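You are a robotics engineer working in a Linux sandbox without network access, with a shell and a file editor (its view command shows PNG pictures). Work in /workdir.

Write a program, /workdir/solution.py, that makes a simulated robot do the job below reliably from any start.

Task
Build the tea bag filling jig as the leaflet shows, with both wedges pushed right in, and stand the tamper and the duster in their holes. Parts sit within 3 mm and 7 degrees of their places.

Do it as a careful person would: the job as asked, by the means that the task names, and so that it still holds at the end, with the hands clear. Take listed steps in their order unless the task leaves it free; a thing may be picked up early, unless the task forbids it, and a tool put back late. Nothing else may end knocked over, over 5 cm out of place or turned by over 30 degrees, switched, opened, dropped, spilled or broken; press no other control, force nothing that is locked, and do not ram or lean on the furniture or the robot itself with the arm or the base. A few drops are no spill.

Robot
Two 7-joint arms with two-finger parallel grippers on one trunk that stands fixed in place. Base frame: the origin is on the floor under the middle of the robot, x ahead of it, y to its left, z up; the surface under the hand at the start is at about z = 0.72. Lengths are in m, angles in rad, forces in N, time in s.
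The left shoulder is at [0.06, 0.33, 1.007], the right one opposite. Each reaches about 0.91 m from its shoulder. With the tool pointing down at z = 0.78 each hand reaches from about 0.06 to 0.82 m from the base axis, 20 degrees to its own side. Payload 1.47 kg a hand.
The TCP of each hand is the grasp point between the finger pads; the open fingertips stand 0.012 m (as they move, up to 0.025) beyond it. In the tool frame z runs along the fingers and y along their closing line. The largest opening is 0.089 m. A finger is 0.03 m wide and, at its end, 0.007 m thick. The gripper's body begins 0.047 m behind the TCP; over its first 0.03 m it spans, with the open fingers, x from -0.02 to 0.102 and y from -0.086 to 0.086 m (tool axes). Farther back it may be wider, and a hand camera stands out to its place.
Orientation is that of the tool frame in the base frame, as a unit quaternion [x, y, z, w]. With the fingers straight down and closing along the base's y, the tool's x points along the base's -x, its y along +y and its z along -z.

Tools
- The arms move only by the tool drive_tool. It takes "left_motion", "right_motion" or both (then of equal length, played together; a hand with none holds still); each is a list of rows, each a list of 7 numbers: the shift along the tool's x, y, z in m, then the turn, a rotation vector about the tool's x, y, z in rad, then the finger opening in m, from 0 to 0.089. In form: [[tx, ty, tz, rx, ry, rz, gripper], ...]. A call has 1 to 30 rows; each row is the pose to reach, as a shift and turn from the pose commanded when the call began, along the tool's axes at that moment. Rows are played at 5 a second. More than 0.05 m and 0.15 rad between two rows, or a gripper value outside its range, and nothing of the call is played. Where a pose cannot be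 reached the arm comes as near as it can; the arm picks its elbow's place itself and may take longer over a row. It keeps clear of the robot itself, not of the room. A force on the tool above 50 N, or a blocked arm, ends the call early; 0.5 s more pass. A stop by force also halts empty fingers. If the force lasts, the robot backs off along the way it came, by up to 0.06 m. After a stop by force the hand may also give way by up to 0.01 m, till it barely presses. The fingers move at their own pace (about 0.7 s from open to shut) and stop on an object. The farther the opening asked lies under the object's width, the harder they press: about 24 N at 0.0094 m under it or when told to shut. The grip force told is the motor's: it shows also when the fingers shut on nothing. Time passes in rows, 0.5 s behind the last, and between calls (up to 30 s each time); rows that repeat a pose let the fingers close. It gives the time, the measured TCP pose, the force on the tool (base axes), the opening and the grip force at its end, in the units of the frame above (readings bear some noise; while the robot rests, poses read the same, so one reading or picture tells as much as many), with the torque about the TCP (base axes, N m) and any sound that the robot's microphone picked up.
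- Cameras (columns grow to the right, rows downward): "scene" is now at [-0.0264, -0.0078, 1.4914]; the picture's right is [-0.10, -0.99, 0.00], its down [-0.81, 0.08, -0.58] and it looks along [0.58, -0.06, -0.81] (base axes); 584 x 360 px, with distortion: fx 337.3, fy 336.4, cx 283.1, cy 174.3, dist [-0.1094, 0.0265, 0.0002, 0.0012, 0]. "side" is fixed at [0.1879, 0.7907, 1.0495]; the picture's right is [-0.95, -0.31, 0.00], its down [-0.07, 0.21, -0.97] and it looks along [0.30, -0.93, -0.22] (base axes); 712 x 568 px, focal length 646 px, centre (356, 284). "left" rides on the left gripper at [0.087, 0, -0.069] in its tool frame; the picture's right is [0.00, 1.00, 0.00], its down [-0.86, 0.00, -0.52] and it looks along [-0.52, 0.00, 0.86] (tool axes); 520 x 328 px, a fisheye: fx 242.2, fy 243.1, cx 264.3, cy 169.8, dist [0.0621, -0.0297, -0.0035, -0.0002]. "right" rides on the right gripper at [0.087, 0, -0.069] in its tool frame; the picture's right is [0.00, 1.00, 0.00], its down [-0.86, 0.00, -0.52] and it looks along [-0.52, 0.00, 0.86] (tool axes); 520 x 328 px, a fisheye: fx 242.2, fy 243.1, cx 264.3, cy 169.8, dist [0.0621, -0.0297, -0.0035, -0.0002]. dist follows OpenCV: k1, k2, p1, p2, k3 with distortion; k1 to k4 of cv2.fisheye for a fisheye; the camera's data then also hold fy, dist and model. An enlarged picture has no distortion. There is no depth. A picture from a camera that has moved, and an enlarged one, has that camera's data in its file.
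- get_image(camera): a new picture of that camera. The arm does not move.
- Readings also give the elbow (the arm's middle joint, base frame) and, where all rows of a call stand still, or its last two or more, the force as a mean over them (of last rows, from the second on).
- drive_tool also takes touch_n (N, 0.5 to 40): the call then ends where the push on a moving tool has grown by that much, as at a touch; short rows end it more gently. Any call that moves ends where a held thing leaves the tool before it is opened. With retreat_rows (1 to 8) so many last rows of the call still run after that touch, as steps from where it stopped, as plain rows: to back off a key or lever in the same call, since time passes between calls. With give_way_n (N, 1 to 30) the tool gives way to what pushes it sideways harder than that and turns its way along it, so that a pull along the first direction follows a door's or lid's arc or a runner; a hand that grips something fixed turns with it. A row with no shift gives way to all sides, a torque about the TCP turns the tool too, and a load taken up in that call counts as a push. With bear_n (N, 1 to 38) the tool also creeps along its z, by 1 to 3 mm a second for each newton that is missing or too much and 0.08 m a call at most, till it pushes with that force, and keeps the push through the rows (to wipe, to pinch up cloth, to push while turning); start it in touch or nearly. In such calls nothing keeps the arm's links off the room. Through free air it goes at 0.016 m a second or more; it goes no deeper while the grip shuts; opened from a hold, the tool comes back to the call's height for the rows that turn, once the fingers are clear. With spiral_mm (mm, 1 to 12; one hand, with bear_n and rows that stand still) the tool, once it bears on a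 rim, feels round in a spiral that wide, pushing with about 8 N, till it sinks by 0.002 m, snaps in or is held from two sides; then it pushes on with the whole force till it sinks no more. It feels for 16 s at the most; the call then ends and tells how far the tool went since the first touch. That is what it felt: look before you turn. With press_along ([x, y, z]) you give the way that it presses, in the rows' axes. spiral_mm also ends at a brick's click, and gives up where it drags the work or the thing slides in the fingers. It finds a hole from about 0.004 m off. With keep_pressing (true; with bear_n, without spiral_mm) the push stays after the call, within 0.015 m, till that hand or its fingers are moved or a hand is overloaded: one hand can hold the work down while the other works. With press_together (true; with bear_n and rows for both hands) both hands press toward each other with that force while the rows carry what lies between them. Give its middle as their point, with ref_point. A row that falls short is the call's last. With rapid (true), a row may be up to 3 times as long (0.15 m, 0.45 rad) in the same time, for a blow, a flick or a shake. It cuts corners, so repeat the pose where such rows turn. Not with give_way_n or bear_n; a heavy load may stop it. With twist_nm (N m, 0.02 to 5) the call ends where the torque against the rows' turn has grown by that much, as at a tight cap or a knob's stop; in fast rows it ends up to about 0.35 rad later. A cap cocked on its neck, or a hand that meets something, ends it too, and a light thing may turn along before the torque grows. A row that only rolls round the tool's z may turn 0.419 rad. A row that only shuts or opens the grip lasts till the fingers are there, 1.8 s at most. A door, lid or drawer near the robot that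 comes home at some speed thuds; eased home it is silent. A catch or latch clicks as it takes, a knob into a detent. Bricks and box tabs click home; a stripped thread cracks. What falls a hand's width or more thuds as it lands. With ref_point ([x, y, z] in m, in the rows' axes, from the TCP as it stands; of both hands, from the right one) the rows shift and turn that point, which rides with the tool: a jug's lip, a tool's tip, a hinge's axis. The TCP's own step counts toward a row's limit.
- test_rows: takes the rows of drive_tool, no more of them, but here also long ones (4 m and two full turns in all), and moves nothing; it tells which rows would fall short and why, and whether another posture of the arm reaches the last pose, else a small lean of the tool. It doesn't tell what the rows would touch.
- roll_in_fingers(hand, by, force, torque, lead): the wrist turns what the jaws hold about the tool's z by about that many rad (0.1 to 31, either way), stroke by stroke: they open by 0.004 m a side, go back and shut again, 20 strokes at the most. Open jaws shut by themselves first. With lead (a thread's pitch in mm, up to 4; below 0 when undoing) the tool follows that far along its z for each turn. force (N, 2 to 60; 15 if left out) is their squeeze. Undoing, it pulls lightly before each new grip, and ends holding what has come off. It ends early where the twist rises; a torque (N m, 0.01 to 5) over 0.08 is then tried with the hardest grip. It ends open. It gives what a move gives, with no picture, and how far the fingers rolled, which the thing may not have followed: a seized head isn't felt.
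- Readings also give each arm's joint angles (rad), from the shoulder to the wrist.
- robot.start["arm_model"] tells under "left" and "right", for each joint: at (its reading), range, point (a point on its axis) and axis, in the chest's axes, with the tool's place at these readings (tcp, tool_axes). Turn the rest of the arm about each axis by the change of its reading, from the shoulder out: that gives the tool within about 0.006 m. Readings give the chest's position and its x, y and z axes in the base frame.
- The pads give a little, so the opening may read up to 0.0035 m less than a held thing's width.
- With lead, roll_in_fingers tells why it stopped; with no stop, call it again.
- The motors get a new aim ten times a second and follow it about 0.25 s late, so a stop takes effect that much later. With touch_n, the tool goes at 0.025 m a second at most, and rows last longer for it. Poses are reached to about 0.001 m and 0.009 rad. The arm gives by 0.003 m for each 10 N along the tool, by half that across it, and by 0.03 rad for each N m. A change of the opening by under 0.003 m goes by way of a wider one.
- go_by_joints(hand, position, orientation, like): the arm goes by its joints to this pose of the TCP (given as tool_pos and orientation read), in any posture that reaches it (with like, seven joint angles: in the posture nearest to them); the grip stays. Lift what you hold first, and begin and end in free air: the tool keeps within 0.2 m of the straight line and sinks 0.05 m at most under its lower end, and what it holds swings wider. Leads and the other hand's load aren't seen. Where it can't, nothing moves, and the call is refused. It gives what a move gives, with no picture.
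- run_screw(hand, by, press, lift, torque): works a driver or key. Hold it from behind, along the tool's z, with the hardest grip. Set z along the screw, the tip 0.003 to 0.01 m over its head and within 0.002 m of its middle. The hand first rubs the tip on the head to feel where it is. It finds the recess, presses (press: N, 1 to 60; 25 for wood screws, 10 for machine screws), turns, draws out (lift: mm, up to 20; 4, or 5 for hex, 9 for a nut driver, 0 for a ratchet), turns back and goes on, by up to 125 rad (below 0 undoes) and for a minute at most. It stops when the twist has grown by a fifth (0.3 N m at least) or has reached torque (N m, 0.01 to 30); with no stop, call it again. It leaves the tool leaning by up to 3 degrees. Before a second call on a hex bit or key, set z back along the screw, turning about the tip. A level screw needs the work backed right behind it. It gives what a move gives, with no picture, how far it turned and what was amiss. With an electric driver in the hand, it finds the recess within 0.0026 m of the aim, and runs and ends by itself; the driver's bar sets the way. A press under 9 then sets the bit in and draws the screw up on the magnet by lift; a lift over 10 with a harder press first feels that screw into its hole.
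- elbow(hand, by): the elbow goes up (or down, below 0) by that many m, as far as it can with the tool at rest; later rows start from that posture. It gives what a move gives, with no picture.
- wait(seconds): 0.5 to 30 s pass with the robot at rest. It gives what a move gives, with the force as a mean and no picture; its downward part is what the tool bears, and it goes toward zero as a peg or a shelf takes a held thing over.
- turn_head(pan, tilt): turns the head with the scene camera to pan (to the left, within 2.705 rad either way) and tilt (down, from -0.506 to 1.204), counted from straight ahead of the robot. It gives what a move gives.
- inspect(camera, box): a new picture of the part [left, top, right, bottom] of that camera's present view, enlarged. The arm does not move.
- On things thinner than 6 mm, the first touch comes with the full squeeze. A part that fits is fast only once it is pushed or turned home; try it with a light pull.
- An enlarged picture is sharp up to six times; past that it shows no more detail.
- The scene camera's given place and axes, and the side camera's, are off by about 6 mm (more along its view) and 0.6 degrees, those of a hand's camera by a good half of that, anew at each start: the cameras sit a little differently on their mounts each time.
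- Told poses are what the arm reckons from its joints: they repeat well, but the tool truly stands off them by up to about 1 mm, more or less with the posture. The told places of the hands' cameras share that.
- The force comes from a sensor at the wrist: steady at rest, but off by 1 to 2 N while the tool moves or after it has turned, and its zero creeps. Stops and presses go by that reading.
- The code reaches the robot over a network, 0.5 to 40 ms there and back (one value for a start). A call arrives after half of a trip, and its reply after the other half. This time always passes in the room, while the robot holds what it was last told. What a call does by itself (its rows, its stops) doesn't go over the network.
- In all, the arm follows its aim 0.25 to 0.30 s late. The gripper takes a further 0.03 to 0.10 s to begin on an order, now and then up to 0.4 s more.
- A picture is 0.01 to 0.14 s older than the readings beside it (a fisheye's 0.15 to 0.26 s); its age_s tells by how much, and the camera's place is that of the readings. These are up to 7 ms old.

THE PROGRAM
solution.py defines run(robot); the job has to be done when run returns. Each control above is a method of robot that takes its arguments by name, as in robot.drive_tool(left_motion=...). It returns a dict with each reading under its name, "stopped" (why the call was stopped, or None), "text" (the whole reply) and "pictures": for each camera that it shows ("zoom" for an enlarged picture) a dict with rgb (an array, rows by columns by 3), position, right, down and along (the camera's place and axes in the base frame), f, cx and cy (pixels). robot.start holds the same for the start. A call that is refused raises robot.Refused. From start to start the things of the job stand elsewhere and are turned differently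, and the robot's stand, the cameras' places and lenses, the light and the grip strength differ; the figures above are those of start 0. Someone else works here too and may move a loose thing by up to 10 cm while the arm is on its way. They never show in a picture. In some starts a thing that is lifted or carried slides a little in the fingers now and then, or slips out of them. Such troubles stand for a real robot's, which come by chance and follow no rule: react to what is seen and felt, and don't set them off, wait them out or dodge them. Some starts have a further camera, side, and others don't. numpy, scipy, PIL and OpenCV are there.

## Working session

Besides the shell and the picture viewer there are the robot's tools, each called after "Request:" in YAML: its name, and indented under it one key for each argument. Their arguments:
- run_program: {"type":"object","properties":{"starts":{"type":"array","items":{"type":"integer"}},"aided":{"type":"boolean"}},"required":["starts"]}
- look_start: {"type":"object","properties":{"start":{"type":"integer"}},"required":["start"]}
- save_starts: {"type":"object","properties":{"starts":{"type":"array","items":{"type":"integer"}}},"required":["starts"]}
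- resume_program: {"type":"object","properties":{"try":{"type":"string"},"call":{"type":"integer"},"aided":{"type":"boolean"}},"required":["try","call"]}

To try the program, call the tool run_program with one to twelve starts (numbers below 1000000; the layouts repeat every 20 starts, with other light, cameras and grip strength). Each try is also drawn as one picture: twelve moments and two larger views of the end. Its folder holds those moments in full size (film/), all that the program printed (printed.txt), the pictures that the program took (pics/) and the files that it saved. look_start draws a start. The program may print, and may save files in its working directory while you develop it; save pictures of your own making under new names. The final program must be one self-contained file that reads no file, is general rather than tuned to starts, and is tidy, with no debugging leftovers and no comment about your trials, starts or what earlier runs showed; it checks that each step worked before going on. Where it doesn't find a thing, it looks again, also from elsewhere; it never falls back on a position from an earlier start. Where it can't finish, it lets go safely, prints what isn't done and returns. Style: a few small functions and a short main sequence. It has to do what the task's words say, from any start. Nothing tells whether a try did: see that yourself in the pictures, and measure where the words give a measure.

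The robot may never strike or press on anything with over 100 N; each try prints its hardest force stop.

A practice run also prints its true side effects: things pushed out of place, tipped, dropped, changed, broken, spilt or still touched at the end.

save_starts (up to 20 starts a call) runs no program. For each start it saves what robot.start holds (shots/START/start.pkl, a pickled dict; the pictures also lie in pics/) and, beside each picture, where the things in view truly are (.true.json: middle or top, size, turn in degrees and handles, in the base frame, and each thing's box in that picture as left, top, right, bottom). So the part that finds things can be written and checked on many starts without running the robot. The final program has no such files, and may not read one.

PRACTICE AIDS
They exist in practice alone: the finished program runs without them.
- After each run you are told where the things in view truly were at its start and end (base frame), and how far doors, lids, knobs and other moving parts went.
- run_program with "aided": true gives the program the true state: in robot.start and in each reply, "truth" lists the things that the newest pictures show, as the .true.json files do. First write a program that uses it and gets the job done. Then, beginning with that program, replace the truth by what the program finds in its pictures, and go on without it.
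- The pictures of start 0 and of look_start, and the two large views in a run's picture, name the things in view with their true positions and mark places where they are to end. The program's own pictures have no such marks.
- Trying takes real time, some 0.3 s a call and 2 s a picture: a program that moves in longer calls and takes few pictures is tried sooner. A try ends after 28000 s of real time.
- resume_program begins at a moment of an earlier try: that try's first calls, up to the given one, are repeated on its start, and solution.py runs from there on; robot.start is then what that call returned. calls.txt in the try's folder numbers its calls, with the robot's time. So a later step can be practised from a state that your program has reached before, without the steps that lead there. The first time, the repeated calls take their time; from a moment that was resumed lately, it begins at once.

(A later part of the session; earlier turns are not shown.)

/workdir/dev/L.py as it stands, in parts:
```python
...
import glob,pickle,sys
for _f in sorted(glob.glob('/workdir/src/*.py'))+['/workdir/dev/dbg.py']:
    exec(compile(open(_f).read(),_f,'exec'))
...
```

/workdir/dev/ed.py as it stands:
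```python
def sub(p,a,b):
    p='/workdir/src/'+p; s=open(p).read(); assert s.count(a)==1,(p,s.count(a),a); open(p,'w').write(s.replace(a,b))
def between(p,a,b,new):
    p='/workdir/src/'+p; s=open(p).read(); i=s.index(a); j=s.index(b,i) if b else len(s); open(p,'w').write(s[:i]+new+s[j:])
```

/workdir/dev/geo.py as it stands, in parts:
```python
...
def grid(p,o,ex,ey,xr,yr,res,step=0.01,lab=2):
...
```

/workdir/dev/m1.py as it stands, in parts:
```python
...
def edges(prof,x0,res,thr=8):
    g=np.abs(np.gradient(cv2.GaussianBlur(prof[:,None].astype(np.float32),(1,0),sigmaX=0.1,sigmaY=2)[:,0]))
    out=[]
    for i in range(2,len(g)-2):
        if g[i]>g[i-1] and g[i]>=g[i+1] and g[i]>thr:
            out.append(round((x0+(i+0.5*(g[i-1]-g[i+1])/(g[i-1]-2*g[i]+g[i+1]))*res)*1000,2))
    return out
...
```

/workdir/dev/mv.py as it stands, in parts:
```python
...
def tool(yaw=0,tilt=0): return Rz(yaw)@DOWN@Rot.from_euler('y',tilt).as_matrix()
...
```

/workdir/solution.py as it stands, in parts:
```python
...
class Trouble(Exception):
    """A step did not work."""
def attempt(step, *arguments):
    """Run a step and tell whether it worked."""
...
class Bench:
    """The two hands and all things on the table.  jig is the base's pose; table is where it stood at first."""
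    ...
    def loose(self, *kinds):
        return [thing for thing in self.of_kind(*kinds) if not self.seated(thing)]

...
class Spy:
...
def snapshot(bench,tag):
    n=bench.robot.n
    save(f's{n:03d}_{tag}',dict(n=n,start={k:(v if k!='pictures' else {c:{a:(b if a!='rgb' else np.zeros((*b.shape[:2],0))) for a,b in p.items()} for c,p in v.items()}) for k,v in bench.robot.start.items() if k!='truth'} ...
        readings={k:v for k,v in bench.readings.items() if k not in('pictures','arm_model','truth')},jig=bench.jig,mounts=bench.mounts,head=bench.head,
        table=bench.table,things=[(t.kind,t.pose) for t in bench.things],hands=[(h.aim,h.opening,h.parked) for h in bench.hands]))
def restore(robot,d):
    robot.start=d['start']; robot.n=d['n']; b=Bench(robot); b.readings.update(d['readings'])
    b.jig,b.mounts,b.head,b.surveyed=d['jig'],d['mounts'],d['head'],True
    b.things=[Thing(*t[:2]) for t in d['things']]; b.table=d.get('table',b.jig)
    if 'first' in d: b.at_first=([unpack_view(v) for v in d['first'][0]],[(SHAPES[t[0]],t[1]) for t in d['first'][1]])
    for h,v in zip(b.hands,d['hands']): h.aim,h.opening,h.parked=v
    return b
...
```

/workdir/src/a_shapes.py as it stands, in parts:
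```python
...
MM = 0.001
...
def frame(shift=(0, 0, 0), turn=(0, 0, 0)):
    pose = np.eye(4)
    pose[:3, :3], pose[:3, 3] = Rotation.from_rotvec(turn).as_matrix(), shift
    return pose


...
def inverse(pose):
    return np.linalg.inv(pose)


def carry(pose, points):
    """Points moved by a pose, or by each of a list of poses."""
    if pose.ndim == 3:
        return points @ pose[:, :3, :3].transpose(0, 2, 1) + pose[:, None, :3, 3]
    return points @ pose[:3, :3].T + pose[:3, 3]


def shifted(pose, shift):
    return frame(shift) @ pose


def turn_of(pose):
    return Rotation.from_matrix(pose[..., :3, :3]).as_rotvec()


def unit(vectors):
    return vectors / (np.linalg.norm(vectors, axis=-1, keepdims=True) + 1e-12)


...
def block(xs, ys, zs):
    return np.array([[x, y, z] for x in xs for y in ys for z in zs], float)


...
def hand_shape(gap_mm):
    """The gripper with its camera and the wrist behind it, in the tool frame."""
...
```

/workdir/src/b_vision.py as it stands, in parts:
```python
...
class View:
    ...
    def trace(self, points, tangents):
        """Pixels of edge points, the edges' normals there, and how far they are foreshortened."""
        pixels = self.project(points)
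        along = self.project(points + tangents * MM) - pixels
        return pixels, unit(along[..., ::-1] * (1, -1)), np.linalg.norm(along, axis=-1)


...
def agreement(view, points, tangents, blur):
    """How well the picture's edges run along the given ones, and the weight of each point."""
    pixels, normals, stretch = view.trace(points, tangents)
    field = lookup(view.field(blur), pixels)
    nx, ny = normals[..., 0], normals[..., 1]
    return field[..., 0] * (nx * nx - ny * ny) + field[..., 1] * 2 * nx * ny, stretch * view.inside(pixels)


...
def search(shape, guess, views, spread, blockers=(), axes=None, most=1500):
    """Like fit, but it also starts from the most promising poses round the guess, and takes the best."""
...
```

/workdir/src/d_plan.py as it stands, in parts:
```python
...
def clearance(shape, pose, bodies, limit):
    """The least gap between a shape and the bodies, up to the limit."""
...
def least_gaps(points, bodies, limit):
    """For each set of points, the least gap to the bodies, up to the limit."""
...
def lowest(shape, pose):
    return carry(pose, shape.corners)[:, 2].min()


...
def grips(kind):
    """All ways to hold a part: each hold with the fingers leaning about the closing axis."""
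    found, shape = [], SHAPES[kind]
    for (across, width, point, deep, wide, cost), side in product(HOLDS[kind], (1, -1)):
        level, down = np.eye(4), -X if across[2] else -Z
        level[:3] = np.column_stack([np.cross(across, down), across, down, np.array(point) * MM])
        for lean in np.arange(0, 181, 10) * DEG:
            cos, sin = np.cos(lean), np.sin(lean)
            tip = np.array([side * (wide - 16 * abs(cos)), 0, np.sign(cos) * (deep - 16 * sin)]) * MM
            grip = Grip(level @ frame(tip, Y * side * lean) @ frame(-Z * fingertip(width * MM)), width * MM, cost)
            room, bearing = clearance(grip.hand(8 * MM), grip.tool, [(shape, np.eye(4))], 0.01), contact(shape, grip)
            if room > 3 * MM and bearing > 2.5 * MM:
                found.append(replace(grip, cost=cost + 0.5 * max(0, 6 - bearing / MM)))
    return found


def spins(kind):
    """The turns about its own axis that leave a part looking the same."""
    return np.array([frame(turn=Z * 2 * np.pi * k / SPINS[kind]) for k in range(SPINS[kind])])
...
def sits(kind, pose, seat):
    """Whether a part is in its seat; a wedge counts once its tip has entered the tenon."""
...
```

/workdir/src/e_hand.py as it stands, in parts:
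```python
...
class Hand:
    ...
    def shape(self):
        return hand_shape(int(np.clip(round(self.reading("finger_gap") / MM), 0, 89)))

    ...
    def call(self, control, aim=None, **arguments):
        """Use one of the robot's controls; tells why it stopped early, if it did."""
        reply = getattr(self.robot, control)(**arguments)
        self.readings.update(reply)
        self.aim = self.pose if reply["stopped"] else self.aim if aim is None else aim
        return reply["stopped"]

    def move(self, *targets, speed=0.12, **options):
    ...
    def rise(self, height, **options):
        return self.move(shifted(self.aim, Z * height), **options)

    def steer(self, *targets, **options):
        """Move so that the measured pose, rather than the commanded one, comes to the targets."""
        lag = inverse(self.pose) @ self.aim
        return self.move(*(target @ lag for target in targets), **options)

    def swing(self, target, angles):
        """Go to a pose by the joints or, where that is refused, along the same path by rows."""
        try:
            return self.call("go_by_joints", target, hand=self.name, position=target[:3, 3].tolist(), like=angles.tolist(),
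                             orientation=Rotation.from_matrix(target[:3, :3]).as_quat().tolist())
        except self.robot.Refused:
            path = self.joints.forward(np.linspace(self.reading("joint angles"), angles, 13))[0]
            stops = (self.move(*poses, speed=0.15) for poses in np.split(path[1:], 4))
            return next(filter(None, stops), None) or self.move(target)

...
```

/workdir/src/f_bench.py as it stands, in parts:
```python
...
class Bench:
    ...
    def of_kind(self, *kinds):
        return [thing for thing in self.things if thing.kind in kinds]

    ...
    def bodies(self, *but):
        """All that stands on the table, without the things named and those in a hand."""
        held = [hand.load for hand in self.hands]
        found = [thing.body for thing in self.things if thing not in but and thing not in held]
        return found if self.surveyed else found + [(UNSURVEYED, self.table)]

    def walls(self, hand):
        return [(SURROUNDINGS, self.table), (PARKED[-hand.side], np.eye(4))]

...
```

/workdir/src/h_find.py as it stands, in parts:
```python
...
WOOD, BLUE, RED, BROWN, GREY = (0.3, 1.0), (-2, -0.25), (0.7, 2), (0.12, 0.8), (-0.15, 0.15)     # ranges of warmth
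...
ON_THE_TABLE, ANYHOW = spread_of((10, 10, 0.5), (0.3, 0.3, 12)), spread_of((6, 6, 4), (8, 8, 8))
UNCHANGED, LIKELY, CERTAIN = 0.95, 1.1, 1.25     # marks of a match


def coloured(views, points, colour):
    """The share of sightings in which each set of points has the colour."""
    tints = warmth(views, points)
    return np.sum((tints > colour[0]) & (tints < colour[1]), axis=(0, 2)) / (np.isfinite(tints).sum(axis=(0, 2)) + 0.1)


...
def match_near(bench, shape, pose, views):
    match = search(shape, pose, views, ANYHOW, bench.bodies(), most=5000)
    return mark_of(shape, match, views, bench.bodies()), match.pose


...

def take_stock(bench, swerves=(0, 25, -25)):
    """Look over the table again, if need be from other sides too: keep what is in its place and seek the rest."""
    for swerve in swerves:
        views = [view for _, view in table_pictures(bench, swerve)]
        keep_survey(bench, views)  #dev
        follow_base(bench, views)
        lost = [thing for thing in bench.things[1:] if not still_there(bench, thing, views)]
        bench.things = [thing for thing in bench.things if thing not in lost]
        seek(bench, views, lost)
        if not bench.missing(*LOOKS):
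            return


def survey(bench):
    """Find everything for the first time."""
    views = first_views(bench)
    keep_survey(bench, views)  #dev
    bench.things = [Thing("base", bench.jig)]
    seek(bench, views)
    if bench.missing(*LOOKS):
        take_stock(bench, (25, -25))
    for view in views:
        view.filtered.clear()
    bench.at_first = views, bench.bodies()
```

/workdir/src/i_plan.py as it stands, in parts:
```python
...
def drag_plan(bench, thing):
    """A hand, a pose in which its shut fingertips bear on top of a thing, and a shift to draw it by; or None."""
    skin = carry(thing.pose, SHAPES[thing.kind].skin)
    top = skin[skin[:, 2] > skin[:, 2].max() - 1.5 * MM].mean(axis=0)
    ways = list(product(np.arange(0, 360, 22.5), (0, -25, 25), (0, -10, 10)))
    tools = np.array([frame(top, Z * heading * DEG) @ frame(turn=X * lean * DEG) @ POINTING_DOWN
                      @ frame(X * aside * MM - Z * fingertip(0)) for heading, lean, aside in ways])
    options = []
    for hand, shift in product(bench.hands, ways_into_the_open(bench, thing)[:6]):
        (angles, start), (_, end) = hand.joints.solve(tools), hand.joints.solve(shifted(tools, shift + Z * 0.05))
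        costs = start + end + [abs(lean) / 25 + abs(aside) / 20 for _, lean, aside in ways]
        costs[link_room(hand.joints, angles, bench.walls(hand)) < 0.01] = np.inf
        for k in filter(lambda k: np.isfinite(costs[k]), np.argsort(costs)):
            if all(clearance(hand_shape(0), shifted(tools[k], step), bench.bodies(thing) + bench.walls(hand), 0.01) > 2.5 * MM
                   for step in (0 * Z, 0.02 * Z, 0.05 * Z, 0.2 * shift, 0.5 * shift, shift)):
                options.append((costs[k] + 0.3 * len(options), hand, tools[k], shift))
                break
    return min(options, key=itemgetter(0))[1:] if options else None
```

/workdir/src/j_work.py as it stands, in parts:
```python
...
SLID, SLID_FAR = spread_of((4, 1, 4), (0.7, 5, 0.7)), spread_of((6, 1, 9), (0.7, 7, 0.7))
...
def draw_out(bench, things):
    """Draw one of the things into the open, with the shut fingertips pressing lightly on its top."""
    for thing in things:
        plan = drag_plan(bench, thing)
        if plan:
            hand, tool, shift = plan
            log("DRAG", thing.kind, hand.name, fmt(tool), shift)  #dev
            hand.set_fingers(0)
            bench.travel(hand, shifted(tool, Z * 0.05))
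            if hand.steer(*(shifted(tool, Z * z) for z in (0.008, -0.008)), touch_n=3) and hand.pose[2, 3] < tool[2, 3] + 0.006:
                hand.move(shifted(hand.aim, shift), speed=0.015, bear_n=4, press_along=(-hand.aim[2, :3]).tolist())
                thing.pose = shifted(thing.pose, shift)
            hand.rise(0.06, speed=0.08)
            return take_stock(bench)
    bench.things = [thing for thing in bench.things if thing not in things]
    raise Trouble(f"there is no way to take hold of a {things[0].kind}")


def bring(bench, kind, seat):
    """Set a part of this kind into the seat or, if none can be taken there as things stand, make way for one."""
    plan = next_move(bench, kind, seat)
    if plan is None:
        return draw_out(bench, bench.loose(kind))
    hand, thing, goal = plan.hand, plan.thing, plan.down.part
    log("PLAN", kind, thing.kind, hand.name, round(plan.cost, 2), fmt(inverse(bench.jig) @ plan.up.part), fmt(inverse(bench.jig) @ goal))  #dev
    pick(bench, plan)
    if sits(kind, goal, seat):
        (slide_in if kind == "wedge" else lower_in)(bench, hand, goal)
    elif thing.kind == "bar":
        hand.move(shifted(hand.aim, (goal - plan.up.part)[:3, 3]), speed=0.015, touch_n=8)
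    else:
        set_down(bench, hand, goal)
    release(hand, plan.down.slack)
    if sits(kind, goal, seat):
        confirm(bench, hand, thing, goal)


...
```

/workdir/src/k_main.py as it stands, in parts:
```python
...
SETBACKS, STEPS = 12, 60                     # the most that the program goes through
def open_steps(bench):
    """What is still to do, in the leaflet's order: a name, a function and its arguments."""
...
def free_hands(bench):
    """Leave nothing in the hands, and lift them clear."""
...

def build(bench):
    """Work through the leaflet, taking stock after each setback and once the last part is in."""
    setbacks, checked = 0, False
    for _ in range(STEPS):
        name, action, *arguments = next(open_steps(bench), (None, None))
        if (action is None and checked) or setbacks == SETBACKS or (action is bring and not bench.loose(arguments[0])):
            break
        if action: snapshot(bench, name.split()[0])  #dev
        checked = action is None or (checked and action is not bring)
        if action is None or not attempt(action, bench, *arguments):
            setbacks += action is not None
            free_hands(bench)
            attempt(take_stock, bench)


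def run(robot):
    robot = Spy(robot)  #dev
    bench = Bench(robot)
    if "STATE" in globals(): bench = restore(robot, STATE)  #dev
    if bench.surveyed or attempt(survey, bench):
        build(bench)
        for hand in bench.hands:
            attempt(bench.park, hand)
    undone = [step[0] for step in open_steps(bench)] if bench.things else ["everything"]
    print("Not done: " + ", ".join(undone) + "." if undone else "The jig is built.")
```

```bash
cd /workdir; cat src/a_shapes.py
```

```text
"""Build the tea bag filling jig.

The parts are found by matching their shapes to enlarged pictures.  Each is gripped where the hand
has room both at the part and at its seat, lined up with the seat in one picture of the hand's own
camera, set in by touch, and looked at again before the next one is fetched.
"""
from copy import copy
from dataclasses import dataclass, replace
from functools import cached_property, lru_cache
from itertools import product
from operator import itemgetter

import cv2
import numpy as np
from scipy.optimize import least_squares
from scipy.spatial import ConvexHull
from scipy.spatial.transform import Rotation

MM = 0.001
DEG = np.pi / 180
X, Y, Z = np.eye(3)


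class Trouble(Exception):
    """A step did not work."""


def attempt(step, *arguments):
    """Run a step and tell whether it worked."""
    try:
        step(*arguments)
    except Trouble as trouble:
        print(f"Setback: {trouble}.")
        log("SETBACK", trouble)  #dev
        return False
    return True


# ---------------------------------------------------------------- poses (4 x 4 matrices)

def frame(shift=(0, 0, 0), turn=(0, 0, 0)):
    pose = np.eye(4)
    pose[:3, :3], pose[:3, 3] = Rotation.from_rotvec(turn).as_matrix(), shift
    return pose


def poses_of(turns, shifts):
    poses = np.tile(np.eye(4), (len(turns), 1, 1))
    poses[:, :3, :3], poses[:, :3, 3] = turns, shifts
    return poses


def inverse(pose):
    return np.linalg.inv(pose)


def carry(pose, points):
    """Points moved by a pose, or by each of a list of poses."""
    if pose.ndim == 3:
        return points @ pose[:, :3, :3].transpose(0, 2, 1) + pose[:, None, :3, 3]
    return points @ pose[:3, :3].T + pose[:3, 3]


def shifted(pose, shift):
    return frame(shift) @ pose


def turn_of(pose):
    return Rotation.from_matrix(pose[..., :3, :3]).as_rotvec()


def unit(vectors):
    return vectors / (np.linalg.norm(vectors, axis=-1, keepdims=True) + 1e-12)


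# ---------------------------------------------------------------- shapes (sizes in mm)

def oblong(length, width, z, x=0, y=0, radius=0):
    """Corners of a level rectangle, rounded by the radius."""
    angles = np.linspace(0, np.pi / 2, 4 if radius else 1)
    return np.array([[x + sx * (length / 2 - radius) + radius * np.cos(a + k * np.pi / 2),
                      y + sy * (width / 2 - radius) + radius * np.sin(a + k * np.pi / 2), z]
                     for k, (sx, sy) in enumerate([(1, 1), (-1, 1), (-1, -1), (1, -1)]) for a in angles])


def oval(length, width, z, x=0, y=0):
    a = np.arange(32) * np.pi / 16
    return np.c_[x + 0.5015 * length * np.cos(a), y + 0.5015 * width * np.sin(a), np.full(32, z)]


def block(xs, ys, zs):
    return np.array([[x, y, z] for x in xs for y in ys for z in zs], float)


def lathed(*profile):
    return np.vstack([oval(diameter, diameter, z) for diameter, z in profile])


def eased(length, width, height, radius, ease, x=0):
    """A box with rounded corners whose top and bottom edges are eased."""
    levels = [(0, ease), (0.3 * ease, 0.3 * ease), (ease, 0)]
    levels += [(height - z, inset) for z, inset in levels]
    return np.vstack([oblong(length - 2 * i, width - 2 * i, z, x, 0, max(radius - i, 0.01)) for z, i in levels])


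class Shape:
    """Convex pieces, with points along their edges and along marks (rims of holes) on their faces."""

    def __init__(self, pieces, marks=(), step=2.0):
        self.pieces, self.marks = pieces, marks
        hulls = [ConvexHull(piece * MM) for piece in pieces]
        self.solids = [np.unique(hull.equations.round(7), axis=0) for hull in hulls]
        self.facets = np.vstack([hull.points[hull.simplices] for hull in hulls])
        self.corners = np.vstack([hull.points[hull.vertices] for hull in hulls])
        rows = []
        for hull, solid in zip(hulls, self.solids):
            edges = self.sample(self.hull_edges(hull), step * MM)
            others = [other for other in self.solids if other is not solid]
            rows.append(edges[np.all([outside(o, edges[:, :3]) > 5e-5 for o in others] + [edges[:, 12] > 0], axis=0)])
        for rim, normal in marks:
            rows.append(self.sample([(a, b, normal, normal) for a, b in zip(rim * MM, np.roll(rim * MM, 1, 0))],
                                    step * MM))
        rows = np.vstack(rows)
        self.points, self.tangents, self.left, self.right = np.split(rows[:, :12], 4, axis=1)
        self.lengths = rows[:, 12]
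        bend = np.sum(self.left * self.right, axis=1)
        self.sharp = (bend < 0.4) | (bend > 0.99999)
        self.skin = np.vstack([self.corners, self.points])
        self.skin = self.skin[np.unique((self.skin / (1.5 * step * MM)).round(), axis=0, return_index=True)[1]]
        self.low, self.high = self.corners.min(0), self.corners.max(0)
        self.middle, self.radius = (self.low + self.high) / 2, np.linalg.norm(self.high - self.low) / 2

    @staticmethod
    def hull_edges(hull):
        normals = hull.equations[:, :3]
        return [(*hull.points[np.delete(hull.simplices[i], k)], normals[i], normals[j])
                for i, around in enumerate(hull.neighbors) for k, j in enumerate(around)
                if j > i and normals[i] @ normals[j] < 0.9999]

    @staticmethod
    def sample(edges, step):
        rows = []
        for a, b, left, right in edges:
            length = np.linalg.norm(b - a)
            count = max(1, round(length / step))
            rows += [[*(a + (b - a) * (k + 0.5) / count), *((b - a) / length), *left, *right, length / count]
                     for k in range(count) if length > 0.2 * MM]
        return np.array(rows)

    def shown(self, eyes, index=slice(None)):
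        """Which edge points form an outline or a crease for each eye (given in the shape's frame)."""
        left, right = (eyes @ side[index].T > np.sum(self.points[index] * side[index], axis=1)
                       for side in (self.left, self.right))
        return (left != right) | (left & self.sharp[index])

    def exits(self, points, eye, share=1.0):
        """How far along the way from each point to the eye it leaves the shape; 0 if it meets none within the share."""
        exits, rays = np.zeros(len(points)), eye - points
        near = np.linalg.norm(np.cross(self.middle - points, unit(rays)), axis=1) < self.radius
        for solid in self.solids:
            start, slope = points[near] @ solid[:, :3].T + solid[:, 3] + 0.1 * MM, rays[near] @ solid[:, :3].T + 1e-12
            enter = np.where(slope < 0, -start / slope, 0).max(axis=1)
            leave = np.where(slope > 0, -start / slope, 1).min(axis=1)
            exits[near] = np.maximum(exits[near], leave * (np.maximum(enter, 0) < np.minimum(leave, share)))
        return exits

    def gaps(self, points, limit):
        """How far each point lies from the shape, up to the limit; below 0 inside it."""
        gaps, margin = np.full(points.shape[:-1], float(limit)), max(limit, 0)
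        near = np.all((points > self.low - margin) & (points < self.high + margin), axis=-1)
        if near.any():
            gaps[near] = np.minimum(limit, np.min([outside(solid, points[near]) for solid in self.solids], axis=0))
        return gaps

    @cached_property
    def dots(self):
        """Points about a centimetre apart all over the surface."""
        shares = np.array([(i, j, 16 - i - j) for i in range(17) for j in range(17 - i)]) / 16
        dots = np.vstack([self.corners, *(shares @ self.facets)])
        return dots[np.unique((dots / 0.012).round(), axis=0, return_index=True)[1]]


def joined(bodies):
    """Several shapes, each with its pose, as one shape."""
    pieces, marks = [], []
    for shape, pose in bodies:
        pieces += [carry(pose, piece * MM) / MM for piece in shape.pieces]
        marks += [(carry(pose, rim * MM) / MM, pose[:3, :3] @ normal) for rim, normal in shape.marks]
    return Shape(pieces, marks)


def outside(solid, points):
    return (points @ solid[:, :3].T + solid[:, 3]).max(axis=1)


def hidden(bodies, points, eye, share=1.0):
    """For which points one of the bodies lies on the way to the eye."""
    exits = [shape.exits(carry(inverse(pose), points), carry(inverse(pose), eye), share) for shape, pose in bodies]
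    return np.any(np.reshape(exits, (len(bodies), len(points))), axis=0)


ROW_X, TOOL_X = 20, -35                      # rows of seats across the base, from its middle
POCKETS_Y, POSTS_Y, TOOLS_Y = (-93, -31, 31, 93), (-140, 140), {"tamper": 50, "duster": -50}
BASE_TOP, FLOOR, SHOULDER, BAR_THICK, COLLAR = 24, 8, 95, 12, 43

SHAPES = {
    "base": Shape([block((-55, 55), (-162, 162), (0, BASE_TOP))],
                  [(oblong(35.4, 51.4, BASE_TOP, ROW_X, y), Z) for y in POCKETS_Y]
                  + [(oblong(41.2, 15.2, BASE_TOP, ROW_X, y), Z) for y in POSTS_Y]
                  + [(oval(d, d, BASE_TOP, TOOL_X, y), Z) for d, y in zip((15.6, 19.6), TOOLS_Y.values())], step=3),
    "holder": Shape([eased(50, 34, 50.2, 5, 0.8), np.vstack([oval(41.2, 26.7, z) for z in (40, 73.8)])],
                    [(oval(39.4, 24.9, 73.8), Z), (oblong(43, 29, 50.2, radius=2), Z)]),
    "upright": Shape([np.vstack([oblong(12, 36, 0), oblong(14, 40, 1.5), oblong(14, 40, SHOULDER)]),
                      np.vstack([oblong(14, 26, SHOULDER), oblong(14, 26, 125.2), oblong(12.4, 22, 127)])],
                     [(oblong(10.4, 11, side * 7, 112.4)[:, ::-1], side * X) for side in (-1, 1)]),
    "bar": Shape([block((-175, 175), (-27, 27), (0, BAR_THICK))],
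                 [(rim, side * Z) for z, side in ((BAR_THICK, 1), (0, -1)) for rim in
                  [oval(17.6, 17.6, z, y) for y in POCKETS_Y] + [oblong(15.2, 27.2, z, y) for y in POSTS_Y]], step=3),
    "wedge": Shape([eased(18, 18, 18, 1, 1, 10.5),
                    np.vstack([block((-12.5, 2), (-5, 5), (0, 9.5)), block((-19.5,), (-3, 3), (0, 6))])], step=1),
    "funnel": Shape([lathed((13, 0), (16, 2), (16, COLLAR)), lathed((26, COLLAR), (26, 45)),
                     lathed((26, 45), (52, 63), (52, 75))], [(oval(49, 49, 75), Z)]),
    "tamper": Shape([lathed((11, 0), (14, 2), (14, 70)), lathed((14, 70), (22, 76), (22, 90), (14, 95))]),
    "funnel rack": Shape([block((-62.5, 62.5), (-62.5, 62.5), (0, 30))],
                         [(oval(17.2, 17.2, 30, x, y), Z) for x in (-42, 42) for y in (-42, 42)], step=3),
    "tool rack": Shape([block((-29, 29), (-108, 108), (0, 24))],
                       [(oblong(41.2, 15.2, 24, 0, y), Z) for y in (85, 30)]
                       + [(oval(d, d, 24, 0, y), Z) for d, y in ((15.6, -25), (19.6, -80))], step=3),
    "duster": Shape([lathed((15, 0), (18, 2), (18, 58), (17.4, 70)), lathed((16, 70), (21, 91), (14, 97))],
                    [(oval(18, 18, 58)[k:k + 2], unit(oval(18, 18, 0)[k])) for k in range(31)]),
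}


def fingertip(gap):
    """How far the fingertips stand beyond the TCP at this opening."""
    return np.interp(gap, np.array([0, 15, 30, 40, 55, 70, 89]) * MM, np.array([24.3, 25, 25, 24, 21.7, 18.3, 12]) * MM)


@lru_cache(None)
def hand_shape(gap_mm):
    """The gripper with its camera and the wrist behind it, in the tool frame."""
    half, tip = gap_mm / 2, fingertip(gap_mm * MM) / MM
    knuckle_y, knuckle_z = (np.interp(gap_mm, [0, 30, 55, 89], v) for v in ([52, 66, 76, 87], [-40, -47, -55, -70]))
    finger = [block((-16, 16), (half, half + 6.6), (tip - 41, tip)),
              block((-9, 9), (half + 6, half + 13.3), (tip - 41, tip - 9)),
              np.vstack([block((-14, 14), (half + 2, half + 16), (tip - 41,)),
                         block((-14, 14), (half / 2 + 5, half + 22), (tip - 68,))]),
              np.vstack([block((-8, 8), (half + 16,), (tip - 42,)), block((-8, 8), (45,), (knuckle_z - 26,)),
                         block((-8, 8), (knuckle_y,), (knuckle_z - 4, knuckle_z + 4))])]
    body = [np.vstack([block((-22, 22), (-51, 51), (-47,)), block((-36, 36), (-52, 52), (-125,)),
                       oval(80, 90, -160)]),
            lathed((84, -160), (84, -215)), block((-59, -30), (-20, 20), (-120, -81)),
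            np.vstack([block((x,), (-14, 14), (z,)) for x, z in ((73, -77), (95, -65), (107, -87), (85, -99))]),
            np.vstack([block((30,), (-6, 6), (-130, -116)), block((82,), (-6, 6), (-97, -83))])]
    return Shape(finger + [piece * (1, -1, 1) for piece in finger] + body, step=3)
```

```bash
cd /workdir; cat src/b_vision.py; cat dev/mkres.py; cat dev/lg.sh
```

```text
# ---------------------------------------------------------------- matching shapes to pictures

class View:
    """An enlarged (undistorted) picture, its camera's pose, and a mask of where the robot is not in the way."""

    def __init__(self, picture, mount):
        self.told = np.eye(4)
        self.told[:3] = np.column_stack([picture[key] for key in ("right", "down", "along", "position")])
        self.told[:3, :3] = Rotation.from_matrix(self.told[:3, :3]).as_matrix()
        self.pose = self.told @ mount
        self.f, self.centre = picture["f"], np.array([picture["cx"], picture["cy"]]) - 0.5
        self.rgb, self.size = picture["rgb"], np.array(picture["rgb"].shape[1::-1])
        self.free, self.filtered = np.ones(self.size[::-1], bool), {}
        tints = np.log((self.smooth[::4, ::4, 0] + 6) / (self.smooth[::4, ::4, 2] + 6))
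        self.cast = np.clip(np.percentile(tints, 30), -0.25, 0.25)

    @property
    def smooth(self):
        if "smooth" not in self.filtered:
            self.filtered["smooth"] = cv2.GaussianBlur(self.rgb.astype(np.float32), (0, 0), 0.8)
        return self.filtered["smooth"]

    def mask(self, hands, balls):
        """Leave out what the hands' shapes and the balls round the arms' links hide."""
        cells = np.stack(np.meshgrid(*(np.arange(2, n, 4) for n in self.size)), axis=-1)
        rays = unit(np.c_[cells.reshape(-1, 2) - self.centre, np.full(cells.size // 2, self.f)]) @ self.told[:3, :3].T
        eye = self.told[:3, 3]
        along = np.maximum(rays @ (balls - eye).T, 0)
        covered = np.any(np.sum((balls - eye) ** 2, axis=1) - along ** 2 < LINK_RADIUS ** 2, axis=1)
        covered |= hidden(hands, eye + 1.5 * rays, eye, 0.99)
        covered = cv2.dilate(covered.reshape(cells.shape[:2]).astype(np.uint8), np.ones((3, 3)))
        self.free = cv2.resize(covered, self.size.tolist(), interpolation=cv2.INTER_NEAREST) == 0
        return self

    def project(self, points):
        local = (points - self.pose[:3, 3]) @ self.pose[:3, :3]
        return self.f * local[..., :2] / np.maximum(local[..., 2:], 0.01) + self.centre

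    def inside(self, pixels, border=3):
        kept = np.clip(pixels, border, self.size - 1 - border)
        return np.all(kept == pixels, axis=-1) & self.free[kept[..., 1].astype(int), kept[..., 0].astype(int)]

    def scale(self, point):
        """Pixels per metre at the point."""
        return self.f / max((point - self.pose[:3, 3]) @ self.pose[:3, 2], 0.05)

    def field(self, blur):
        """The direction of the picture's edges as a doubled angle, about 1 long on a clear edge."""
        if blur not in self.filtered:
            image = cv2.GaussianBlur(np.sqrt(self.rgb, dtype=np.float32), (0, 0), max(0.9, 0.6 * blur))
            gx, gy = (cv2.Sobel(image, cv2.CV_32F, *order, scale=1 / 8) for order in ((1, 0), (0, 1)))
            xx, yy, xy = (cv2.GaussianBlur(a.sum(axis=2), (0, 0), 0.7 * blur) for a in (gx * gx, gy * gy, gx * gy))
            faint = (0.13 / max(1.0, 0.6 * blur)) ** 2
            self.filtered[blur] = np.dstack([xx - yy, 2 * xy]) / (xx + yy + faint)[..., None]
        return self.filtered[blur]

    def shows(self, points, blockers):
        return self.inside(self.project(points)) & ~hidden(blockers, points, self.pose[:3, 3])

    def visible(self, shape, pose, blockers=()):
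        """Indices of the shape's edge points that this view shows."""
        index = np.flatnonzero(shape.shown(carry(inverse(pose), self.pose[:3, 3])))
        return index[self.shows(carry(pose, shape.points[index]), [(shape, pose), *blockers])]

    def trace(self, points, tangents):
        """Pixels of edge points, the edges' normals there, and how far they are foreshortened."""
        pixels = self.project(points)
        along = self.project(points + tangents * MM) - pixels
        return pixels, unit(along[..., ::-1] * (1, -1)), np.linalg.norm(along, axis=-1)


def lookup(image, pixels):
    flat = pixels.reshape(-1, 2).astype(np.float32)
    grid = np.resize(flat, (len(flat) // 1000 + 1, 1000, 2))
    values = cv2.remap(image, grid, None, cv2.INTER_LINEAR, borderMode=cv2.BORDER_REPLICATE)
    return values.reshape(grid.shape[0] * 1000, -1)[:len(flat)].reshape(*pixels.shape[:-1], -1)


def agreement(view, points, tangents, blur):
    """How well the picture's edges run along the given ones, and the weight of each point."""
    pixels, normals, stretch = view.trace(points, tangents)
    field = lookup(view.field(blur), pixels)
    nx, ny = normals[..., 0], normals[..., 1]
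    return field[..., 0] * (nx * nx - ny * ny) + field[..., 1] * 2 * nx * ny, stretch * view.inside(pixels)


def scores(shape, poses, views, slack, thin=1):
    """For many poses at once: how well the shape's edges match the views, within about the slack."""
    total, seen = np.zeros(len(poses)), np.zeros(len(poses))
    middles = carry(poses, shape.middle[None])[:, 0]
    chosen = np.arange(0, len(shape.points), thin * max(1, int(slack / MM / 1.5)))
    for view in views:
        pixels, scale = view.project(middles), view.scale(middles.mean(axis=0))
        near = np.flatnonzero(np.all(np.abs(pixels - view.size / 2) < view.size / 2 + shape.radius * scale, axis=1))
        for batch in np.array_split(near, len(near) // 1000 + 1) if len(near) else ():
            turns, places = poses[batch, :3, :3], poses[batch, :3, 3]
            which, index = np.nonzero(shape.shown(np.einsum("nij,ni->nj", turns, view.pose[:3, 3] - places), chosen))
            points, tangents = (np.einsum("nij,nj->ni", turns[which], a[chosen[index]])
                                for a in (shape.points, shape.tangents))
            match, weight = agreement(view, points + places[which], tangents, max(1, round(0.6 * slack * scale)))
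            weight = weight * shape.lengths[chosen[index]]
            count, inside, length, fitting = (np.bincount(which, w, len(batch)) + 1e-12
                                              for w in (None, weight > 0, weight, weight * match))
            total[batch] += inside / count * fitting / length * (inside > 0.5)
            seen[batch] += inside / count
    return total / np.maximum(seen, 0.8)


def shortlist(shape, poses, views, slack):
    """The more promising poses, with their scores."""
    if len(poses) > 1500:
        poses = poses[np.argsort(-scores(shape, poses, views, slack, thin=5))[:1500]]
    return poses, scores(shape, poses, views, slack) if len(poses) else np.zeros(0)


def warmth(views, points):
    """How much redder than blue the points look in each view, against the view's palest parts; nan if unseen."""
    found = []
    for view in views:
        pixels = view.project(points)
        colour = lookup(view.smooth, pixels) + 6
        found.append(np.where(view.inside(pixels), np.log(colour[..., 0] / colour[..., 2]) - view.cast, np.nan))
    return np.array(found)


def edge_offsets(view, pixels, normals, reach):
    """How far along each normal the nearest clear edge lies (pixels), and how clear it is."""
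    steps = np.arange(-np.ceil(2 * reach) - 3, np.ceil(2 * reach) + 4) / 2
    line = pixels[:, None] + steps[:, None] * normals[:, None]
    along = (normals[:, ::-1] * (1, -1))[:, None]
    profile = sum(lookup(view.smooth, line + k * along) for k in (-1.2, 0, 1.2)) / 3
    slope = np.linalg.norm(profile[:, 2:] - profile[:, :-2], axis=2) / np.sqrt(profile[:, 1:-1].mean(axis=2) + 10)
    before, middle, after = slope[:, :-2], slope[:, 1:-1], slope[:, 2:]
    clear = np.where((middle >= before) & (middle > after), middle ** 2 / (middle ** 2 + 0.5 ** 2), 0)
    best = np.argmax(clear * middle ** 0.3 * np.exp(-(steps[2:-2] / reach) ** 2), axis=1)
    before, middle, after, clear = (a[np.arange(len(best)), best] for a in (before, middle, after, clear))
    fraction = np.clip((before - after) / (2 * np.minimum(before - 2 * middle + after, -1e-9)), -0.5, 0.5)
    return steps[2:-2][best] + fraction / 2, clear


@dataclass
class Match:
    pose: np.ndarray
    quality: float          # share of the visible edges that the pictures bear out
    seen: float             # share of the outline that is in view


def spread_of(shifts, turns):
    """A spread from three shifts in mm and three turns in degrees."""
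    return np.r_[np.array(shifts) * MM, np.array(turns) * DEG]


def fit(shape, guess, views, spread, blockers=(), reach=3 * MM, axes=None, prior=None):
    """Draw a pose onto the edges of the views.

    spread gives how far the shape may lie from the prior (the guess, if there is none): three shifts
    and three turns, along and about the given axes (by default the base frame's, at the shape's origin).
    """
    prior = guess if prior is None else prior
    axes = frame(prior[:3, 3]) if axes is None else axes
    local = inverse(axes) @ prior

    def posed(change):
        return axes @ frame(change[:3], change[3:]) @ local

    first = inverse(axes) @ guess @ inverse(local)
    change, stiffness = np.r_[first[:3, 3], turn_of(first)], np.diag(1 / np.square(spread))
    for round_, width in enumerate(reach * np.array([1, 0.8, 0.6, 0.45, 0.3, 0.2, 0.12, 0.1, 0.1])):
        pose, nudged = posed(change), [posed(change + 1e-5 * e) for e in np.eye(6)]
        if round_ % 4 == 0:
            indices = [view.visible(shape, pose, blockers) for view in views]
        normal, pull, found, length = stiffness.copy(), -stiffness @ change, 0.0, 1e-9
        for view, index in zip(views, indices):
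            if len(index) < 5:
                continue
            points = carry(pose, shape.points[index])
            pixels, normals, stretch = view.trace(points, shape.tangents[index] @ pose[:3, :3].T)
            window = max(1.5, width * view.scale(points.mean(axis=0)))
            offsets, clear = edge_offsets(view, pixels, normals, window)
            slopes = np.column_stack([np.sum((view.project(carry(p, shape.points[index])) - pixels) * normals, axis=1)
                                      for p in nudged]) / 1e-5
            span = stretch * shape.lengths[index] / MM
            weight = span * clear / (1 + (2.5 * offsets / window) ** 2) ** 2 / 8
            normal += slopes.T * weight @ slopes
            pull += slopes.T @ (weight * offsets)
            found += np.sum(span * np.minimum(1, 2 * clear) * (np.abs(offsets) < 0.75 * window))
            length += span.sum()
        change = change + np.linalg.solve(normal, pull)
    pose = posed(change)
    seen = [shape.lengths[index].sum() / shape.lengths[shape.shown(carry(inverse(pose), view.pose[:3, 3]))].sum()
            for view, index in zip(views, indices)]
    return Match(pose, found / length, max(seen))


def grid_round(pose, axes, spread, radius, most):
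    """At most so many poses that cover twice the spread round a pose (the first of them), and their spacing."""
    for step in 1.5 * MM * 1.15 ** np.arange(40):
        steps = step * np.repeat((1, 1 / radius), 3)
        counts = (2 * np.array(spread) / steps).astype(int)
        if np.prod(2 * counts + 1) <= most:
            break
    grid = steps * list(product(*(sorted(range(-count, count + 1), key=abs) for count in counts)))
    changes = poses_of(Rotation.from_rotvec(grid[:, 3:]).as_matrix(), grid[:, :3])
    return axes @ changes @ inverse(axes) @ pose, step


def search(shape, guess, views, spread, blockers=(), axes=None, most=1500):
    """Like fit, but it also starts from the most promising poses round the guess, and takes the best."""
    axes = frame(carry(guess, shape.middle)) if axes is None else axes
    poses, step = grid_round(guess, axes, spread, shape.radius, most)
    box = block(*np.c_[shape.low, shape.high])
    marks, boxes, matches, index = scores(shape, poses, views, step), carry(poses, box), [], 0
    while len(matches) < 5 and marks[index] > -1:
        matches.append(fit(shape, poses[index], views, spread, blockers, max(2 * MM, 1.3 * step), axes, guess))
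        for pose in (poses[index], matches[-1].pose):
            marks[np.abs(boxes - carry(pose, box)).max(axis=(1, 2)) < 0.9 * step] = -1
        index = marks.argmax()
    return max(matches, key=lambda match: match.quality + 0.02 * (match is matches[0]))
# usage: mkres.py snapshot.pkl  -> dev/x_state.py
import sys,base64,zlib,pickle,glob,os
d=pickle.load(open(sys.argv[1],'rb')); D=os.path.dirname(sys.argv[1])
if len(sys.argv)>2: D=sys.argv[2]
d['first']=(pickle.load(open(sorted(glob.glob(D+'/v*.pkl'))[0],'rb'))['views'],pickle.load(open(sorted(glob.glob(D+'/s*_*.pkl'))[0],'rb'))['things'])
open('/workdir/dev/x_state.py','w').write("\nimport base64,zlib\nSTATE=pickle.loads(zlib.decompress(base64.b64decode(%r)))\n"%base64.b64encode(zlib.compress(pickle.dumps(d))).decode())
print('call',d['n'])
#!/bin/bash
# compact log: drop joint angles
sed -e 's/ q\[[^]]*\]//' -e 's/the commanded pose is now.*//' -e 's/\.0\([],]\)/\1/g' -e 's/, / /g' -e 's/  */ /g' runs/$1/log.txt | cut -c1-${2:-200}
```

```bash
cd /workdir; cp -r src src_old6; cat > /tmp/e.py <<'EOF'
exec(open('/workdir/dev/ed.py').read())
import re,glob
between('k_main.py','def build(bench):',None,'''def build(bench):
    """Work through the leaflet, taking stock after each setback and once the last part is in."""
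    setbacks, in_a_row, checked = 0, 0, False
    for _ in range(STEPS):
        name, action, *arguments = next(open_steps(bench), (None, None))
        if (action is None and checked) or setbacks == SETBACKS or (action is bring and not bench.loose(arguments[0])):
            break
        if action: snapshot(bench, name.split()[0])  #dev
        checked = action is None or (checked and action is not bring)
        if action is None:
            attempt(take_stock, bench)
        elif attempt(action, bench, *arguments):
            in_a_row = 0
        else:
            free_hands(bench)
            attempt(take_stock, bench, np.roll(SWERVES, -in_a_row))
            setbacks, in_a_row = setbacks + 1, in_a_row + 1


def run(robot):
    robot = Spy(robot)  #dev
    bench = Bench(robot)
    if "STATE" in globals(): bench = restore(robot, STATE); globals()["survey"] = lambda b: None  #dev
    if attempt(survey, bench):
        build(bench)
        for hand in bench.hands:
            attempt(bench.park, hand)
    undone = [step[0] for step in open_steps(bench)] if bench.things else ["everything"]
    print("Not done: " + ", ".join(undone) + "." if undone else "The jig is built.")
''')
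sub('h_find.py','def take_stock(bench, swerves=(0, 25, -25)):','def take_stock(bench, swerves=SWERVES):')
sub('h_find.py','take_stock(bench, (25, -25))','take_stock(bench, SWERVES[1:])')
sub('h_find.py','''UNCHANGED, LIKELY, CERTAIN = 0.95, 1.1, 1.25     # marks of a match
''','''UNCHANGED, LIKELY, CERTAIN = 0.95, 1.1, 1.25     # marks of a match
SWERVES = (0, 25, -25)                           # degrees by which the hands' cameras turn from one look to the next
''')
sub('e_hand.py','''        reply = getattr(self.robot, control)(**arguments)
''','''        try:
            reply = getattr(self.robot, control)(**arguments)
        except self.robot.Refused as refusal:
            raise Trouble(f"the robot refused {control}") from refusal
''')
sub('e_hand.py','''            return self.call("go_by_joints", target, hand=self.name, position=target[:3, 3].tolist(), like=angles.tolist(),
                             orientation=Rotation.from_matrix(target[:3, :3]).as_quat().tolist())
        except self.robot.Refused:''','''            return self.call("go_by_joints", target, hand=self.name, position=target[:3, 3].tolist(),
                             orientation=Rotation.from_matrix(target[:3, :3]).as_quat().tolist(), like=angles.tolist())
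        except Trouble:''')
sub('d_plan.py','''    return found



def laid_flat''','''    return found


def laid_flat''')
sub('j_work.py','''            hand.rise(0.06, speed=0.08)
            return take_stock(bench)
''','''            hand.rise(0.06, speed=0.08)
            take_stock(bench)
            return
''')
sub('j_work.py','''        return draw_out(bench, bench.loose(kind))
''','''        draw_out(bench, bench.loose(kind))
        return
''')
for f in sorted(glob.glob('/workdir/src/*.py'))[1:]:
    s=open(f).read(); open(f,'w').write('\n\n'+s.lstrip('\n').rstrip('\n')+'\n')
EOF
python /tmp/e.py; dev/build.sh; awk 'length>120{print FILENAME":"FNR": "$0}' src/*.py | grep -v '#dev$'; python -m pyflakes solution.py 2>&1 | head; python -m pycodestyle --max-line-length=120 solution.py 2>&1 | head
```

```text
1891 solution.py
src/e_hand.py:60:             count = max(np.linalg.norm((step - steps[-1])[:3]) / speed / 0.2, np.linalg.norm((step - steps[-1])[3:]) / 0.08)
src/f_bench.py:28:         pixels = lens["f"] * unit(local[:, :2]) * radius * (1 + lens["dist"][0] * radius ** 2) + (lens["cx"], lens["cy"])
src/g_survey.py:34:     pixels, normals, _ = view.trace(carry(match.pose, shape.points[index]), shape.tangents[index] @ match.pose[:3, :3].T)
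src/h_find.py:11:     "funnel rack": (1, 90, WOOD, [(0, 0, 29), *block((-52, 52), (-20, 20), (29,)), *block((-20, 20), (-52, 52), (29,))]),
src/h_find.py:50:     spots = spots[(coloured(views, spots, colour) > 0.25 + 0.17 * (colour != BLUE)) & (least_gaps(spots, bench.bodies(), 0.01) > 2 * MM)]
src/h_find.py:63:         self.into, self.layers = inverse(frame(self.grid[0, 0], turn_of(bench.table))), np.repeat([self.grid[..., 2]], 2, 0)
src/h_find.py:136:             fitting, weight = agreement(view, carry(pose, shape.points[index]), shape.tangents[index] @ pose[:3, :3].T, 1)
src/h_find.py:170:     found = [max((mark, pose), match_near(bench, shape, pose, bare), key=itemgetter(0)) for mark, pose in found if mark > 0.8]
src/i_plan.py:23:     return lambda path: all(clearance(shape, shifted(pose, step), [body], 0.01) > gap for step in path for body, gap in gaps)
src/i_plan.py:31:         if free([shift * share + Z * 4 * MM for share in (0.25, 0.5, 0.75)] + [shift + Z * z for z in np.arange(1, 11) / 100]):
src/i_plan.py:87:     poses = [frame(place - Z * lowest(shape, pose), Z * k * np.pi / 4) @ pose for pose in lying for k in range(headings)]
src/i_plan.py:186:             if all(clearance(hand_shape(0), shifted(tools[k], step), bench.bodies(thing) + bench.walls(hand), 0.01) > 2.5 * MM
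src/j_work.py:8: PECKS = MM * np.array([(0, 0, 0)] + [(sign * x, sign * y, 0) for x, y in ((0, 1), (1.3, 0), (0, 2), (1.3, 1), (1.3, -1), (2.5, 0))
src/j_work.py:89:             slid = search(shape, shifted(guess, -Z * sunk), views, SLID_FAR if sunk else SLID, bench.bodies(), tool, 4000)
src/j_work.py:204:             if hand.steer(*(shifted(tool, Z * z) for z in (0.008, -0.008)), touch_n=3) and hand.pose[2, 3] < tool[2, 3] + 0.006:
src/j_work.py:238:         tips = frame(carry(seat, X * offset + Z * (11.5 + 5 * np.tan(lean)) * MM), -Y * lean) @ frame(turn=turn_of(seat))
src/k_main.py:12:         things = [next((thing for thing in bench.of_kind(kind) if sits(kind, thing.pose, seat)), None) for seat in places]
python3.13: No module named pyflakes
python3.13: No module named pycodestyle
```

```bash
cd /workdir; cat > /tmp/e.py <<'EOF'
exec(open('/workdir/dev/ed.py').read())
sub('e_hand.py','''            count = max(np.linalg.norm((step - steps[-1])[:3]) / speed / 0.2, np.linalg.norm((step - steps[-1])[3:]) / 0.08)
            steps += list(np.linspace(steps[-1], step, 1 + int(np.clip(np.ceil(count), 1, 30 // len(targets))))[1:])
''','''            way, turn = np.linalg.norm((step - steps[-1]).reshape(2, 3), axis=1)
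            count = int(np.clip(np.ceil(max(way / speed / 0.2, turn / 0.08)), 1, 30 // len(targets)))
            steps += list(np.linspace(steps[-1], step, 1 + count)[1:])
''')
sub('f_bench.py','''        pixels = lens["f"] * unit(local[:, :2]) * radius * (1 + lens["dist"][0] * radius ** 2) + (lens["cx"], lens["cy"])
''','''        radius *= 1 + lens["dist"][0] * radius ** 2
        pixels = lens["f"] * unit(local[:, :2]) * radius + (lens["cx"], lens["cy"])
''')
sub('a_shapes.py','''    def exits(self''','''    def edges(self, pose, index):
        """Some of the edge points and their tangents, with the shape at a pose."""
        return carry(pose, self.points[index]), self.tangents[index] @ pose[:3, :3].T

    def exits(self''')
sub('g_survey.py','view.trace(carry(match.pose, shape.points[index]), shape.tangents[index] @ match.pose[:3, :3].T)','view.trace(*shape.edges(match.pose, index))')
sub('h_find.py','agreement(view, carry(pose, shape.points[index]), shape.tangents[index] @ pose[:3, :3].T, 1)','agreement(view, *shape.edges(pose, index), 1)')
sub('b_vision.py','''            points = carry(pose, shape.points[index])
            pixels, normals, stretch = view.trace(points, shape.tangents[index] @ pose[:3, :3].T)
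''','''            points, tangents = shape.edges(pose, index)
            pixels, normals, stretch = view.trace(points, tangents)
''')
sub('h_find.py','''    "funnel rack": (1, 90, WOOD, [(0, 0, 29), *block((-52, 52), (-20, 20), (29,)), *block((-20, 20), (-52, 52), (29,))]),
''','''    "funnel rack": (1, 90, WOOD, [(0, 0, 29), *block((-52, 52), (-20, 20), (29,)),
                                  *block((-20, 20), (-52, 52), (29,))]),
''')
sub('h_find.py','''    spots = spots[(coloured(views, spots, colour) > 0.25 + 0.17 * (colour != BLUE)) & (least_gaps(spots, bench.bodies(), 0.01) > 2 * MM)]
''','''    spots = spots[coloured(views, spots, colour) > (0.25 if colour == BLUE else 0.42)]
    spots = spots[least_gaps(spots, bench.bodies(), 0.01) > 2 * MM] if len(spots) else spots
''')
sub('h_find.py','''        self.into, self.layers = inverse(frame(self.grid[0, 0], turn_of(bench.table))), np.repeat([self.grid[..., 2]], 2, 0)
''','''        self.into = inverse(frame(self.grid[0, 0], turn_of(bench.table)))
        self.layers = np.repeat([self.grid[..., 2]], 2, axis=0)
''')
sub('h_find.py','''    found = [max((mark, pose), match_near(bench, shape, pose, bare), key=itemgetter(0)) for mark, pose in found if mark > 0.8]
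''','''    found = [max((mark, pose), match_near(bench, shape, pose, bare), key=itemgetter(0))
             for mark, pose in found if mark > 0.8]
''')
sub('i_plan.py','''    return lambda path: all(clearance(shape, shifted(pose, step), [body], 0.01) > gap for step in path for body, gap in gaps)
''','''    return lambda path: all(clearance(shape, shifted(pose, step), [body], 0.01) > gap
                            for step in path for body, gap in gaps)
''')
sub('i_plan.py','''        if free([shift * share + Z * 4 * MM for share in (0.25, 0.5, 0.75)] + [shift + Z * z for z in np.arange(1, 11) / 100]):
''','''        across = [shift * share + Z * 4 * MM for share in (0.25, 0.5, 0.75)]
        if free(across + [shift + Z * height for height in np.arange(1, 11) / 100]):
''')
sub('i_plan.py','''    poses = [frame(place - Z * lowest(shape, pose), Z * k * np.pi / 4) @ pose for pose in lying for k in range(headings)]
''','''    poses = [frame(place - Z * lowest(shape, pose), Z * k * np.pi / 4) @ pose
             for pose in lying for k in range(headings)]
''')
sub('i_plan.py','''        for k in filter(lambda k: np.isfinite(costs[k]), np.argsort(costs)):
            if all(clearance(hand_shape(0), shifted(tools[k], step), bench.bodies(thing) + bench.walls(hand), 0.01) > 2.5 * MM
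''','''        others = bench.bodies(thing) + bench.walls(hand)
        for k in np.argsort(costs)[:np.isfinite(costs).sum()]:
            if all(clearance(hand_shape(0), shifted(tools[k], step), others, 0.01) > 2.5 * MM
''')
sub('j_work.py','''PECKS = MM * np.array([(0, 0, 0)] + [(sign * x, sign * y, 0) for x, y in ((0, 1), (1.3, 0), (0, 2), (1.3, 1), (1.3, -1), (2.5, 0))
                                     for sign in (1, -1)])
''','''PECKS = [0 * Z] + [sign * MM * np.array([x, y, 0])
                   for x, y in ((0, 1), (1.3, 0), (0, 2), (1.3, 1), (1.3, -1), (2.5, 0)) for sign in (1, -1)]
''')
sub('j_work.py','''            slid = search(shape, shifted(guess, -Z * sunk), views, SLID_FAR if sunk else SLID, bench.bodies(), tool, 4000)
''','''            spread = SLID_FAR if sunk else SLID
            slid = search(shape, shifted(guess, -Z * sunk), views, spread, bench.bodies(), tool, most=4000)
''')
sub('j_work.py','''            if hand.steer(*(shifted(tool, Z * z) for z in (0.008, -0.008)), touch_n=3) and hand.pose[2, 3] < tool[2, 3] + 0.006:
''','''            touched = hand.steer(*(shifted(tool, Z * height) for height in (0.008, -0.008)), touch_n=3)
            if touched and hand.pose[2, 3] < tool[2, 3] + 6 * MM:
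''')
sub('j_work.py','''        tips = frame(carry(seat, X * offset + Z * (11.5 + 5 * np.tan(lean)) * MM), -Y * lean) @ frame(turn=turn_of(seat))
''','''        place = carry(seat, X * offset + Z * (11.5 + 5 * np.tan(lean)) * MM)
        tips = frame(place, -Y * lean) @ frame(turn=turn_of(seat))
''')
sub('k_main.py','''        things = [next((thing for thing in bench.of_kind(kind) if sits(kind, thing.pose, seat)), None) for seat in places]
''','''        things = [next((thing for thing in bench.of_kind(kind) if sits(kind, thing.pose, seat)), None)
                  for seat in places]
''')
EOF
python /tmp/e.py; dev/build.sh; awk 'length>120{print FILENAME":"FNR": "$0}' src/*.py | grep -v '#dev$'; cat dev/t37.py; ls runs | tail -30
```

```text
1909 solution.py
exec(open('/workdir/dev/t21.py').read().split("if __name__")[0]); DEBUG=False
for f in sys.argv[1:]:
    b,vs=stock_offline(f); lines=[]
    log=lambda *a: lines.append(' '.join(map(str,a)))
    table_pictures=lambda b,s: [(0,v) for v in vs]; keep_survey=lambda *a:0
    t=time.time(); take_stock(b,(0,)); print(f,f'{time.time()-t:.0f}s',{k:LOOKS[k][0]-len(b.of_kind(k)) for k in LOOKS if LOOKS[k][0]!=len(b.of_kind(k))})
    for i,l in enumerate(lines):
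        if 'adopt' in l: print(lines[i-1][:70] if 'find' in lines[i-1] else '',l[:100],flush=True)
017_start3
017_start5
017_start6
018_start1
018_start22
018_start27
018_start29
018_start3
018_start34
018_start37
018_start6
019_start1
019_start24
019_start28
019_start36
019_start47
019_start49
019_start54
019_start57
020_start57
021_start20
021_start25
021_start30
021_start31
021_start32
021_start33
021_start35
021_start38
022_start31
023_start35
```

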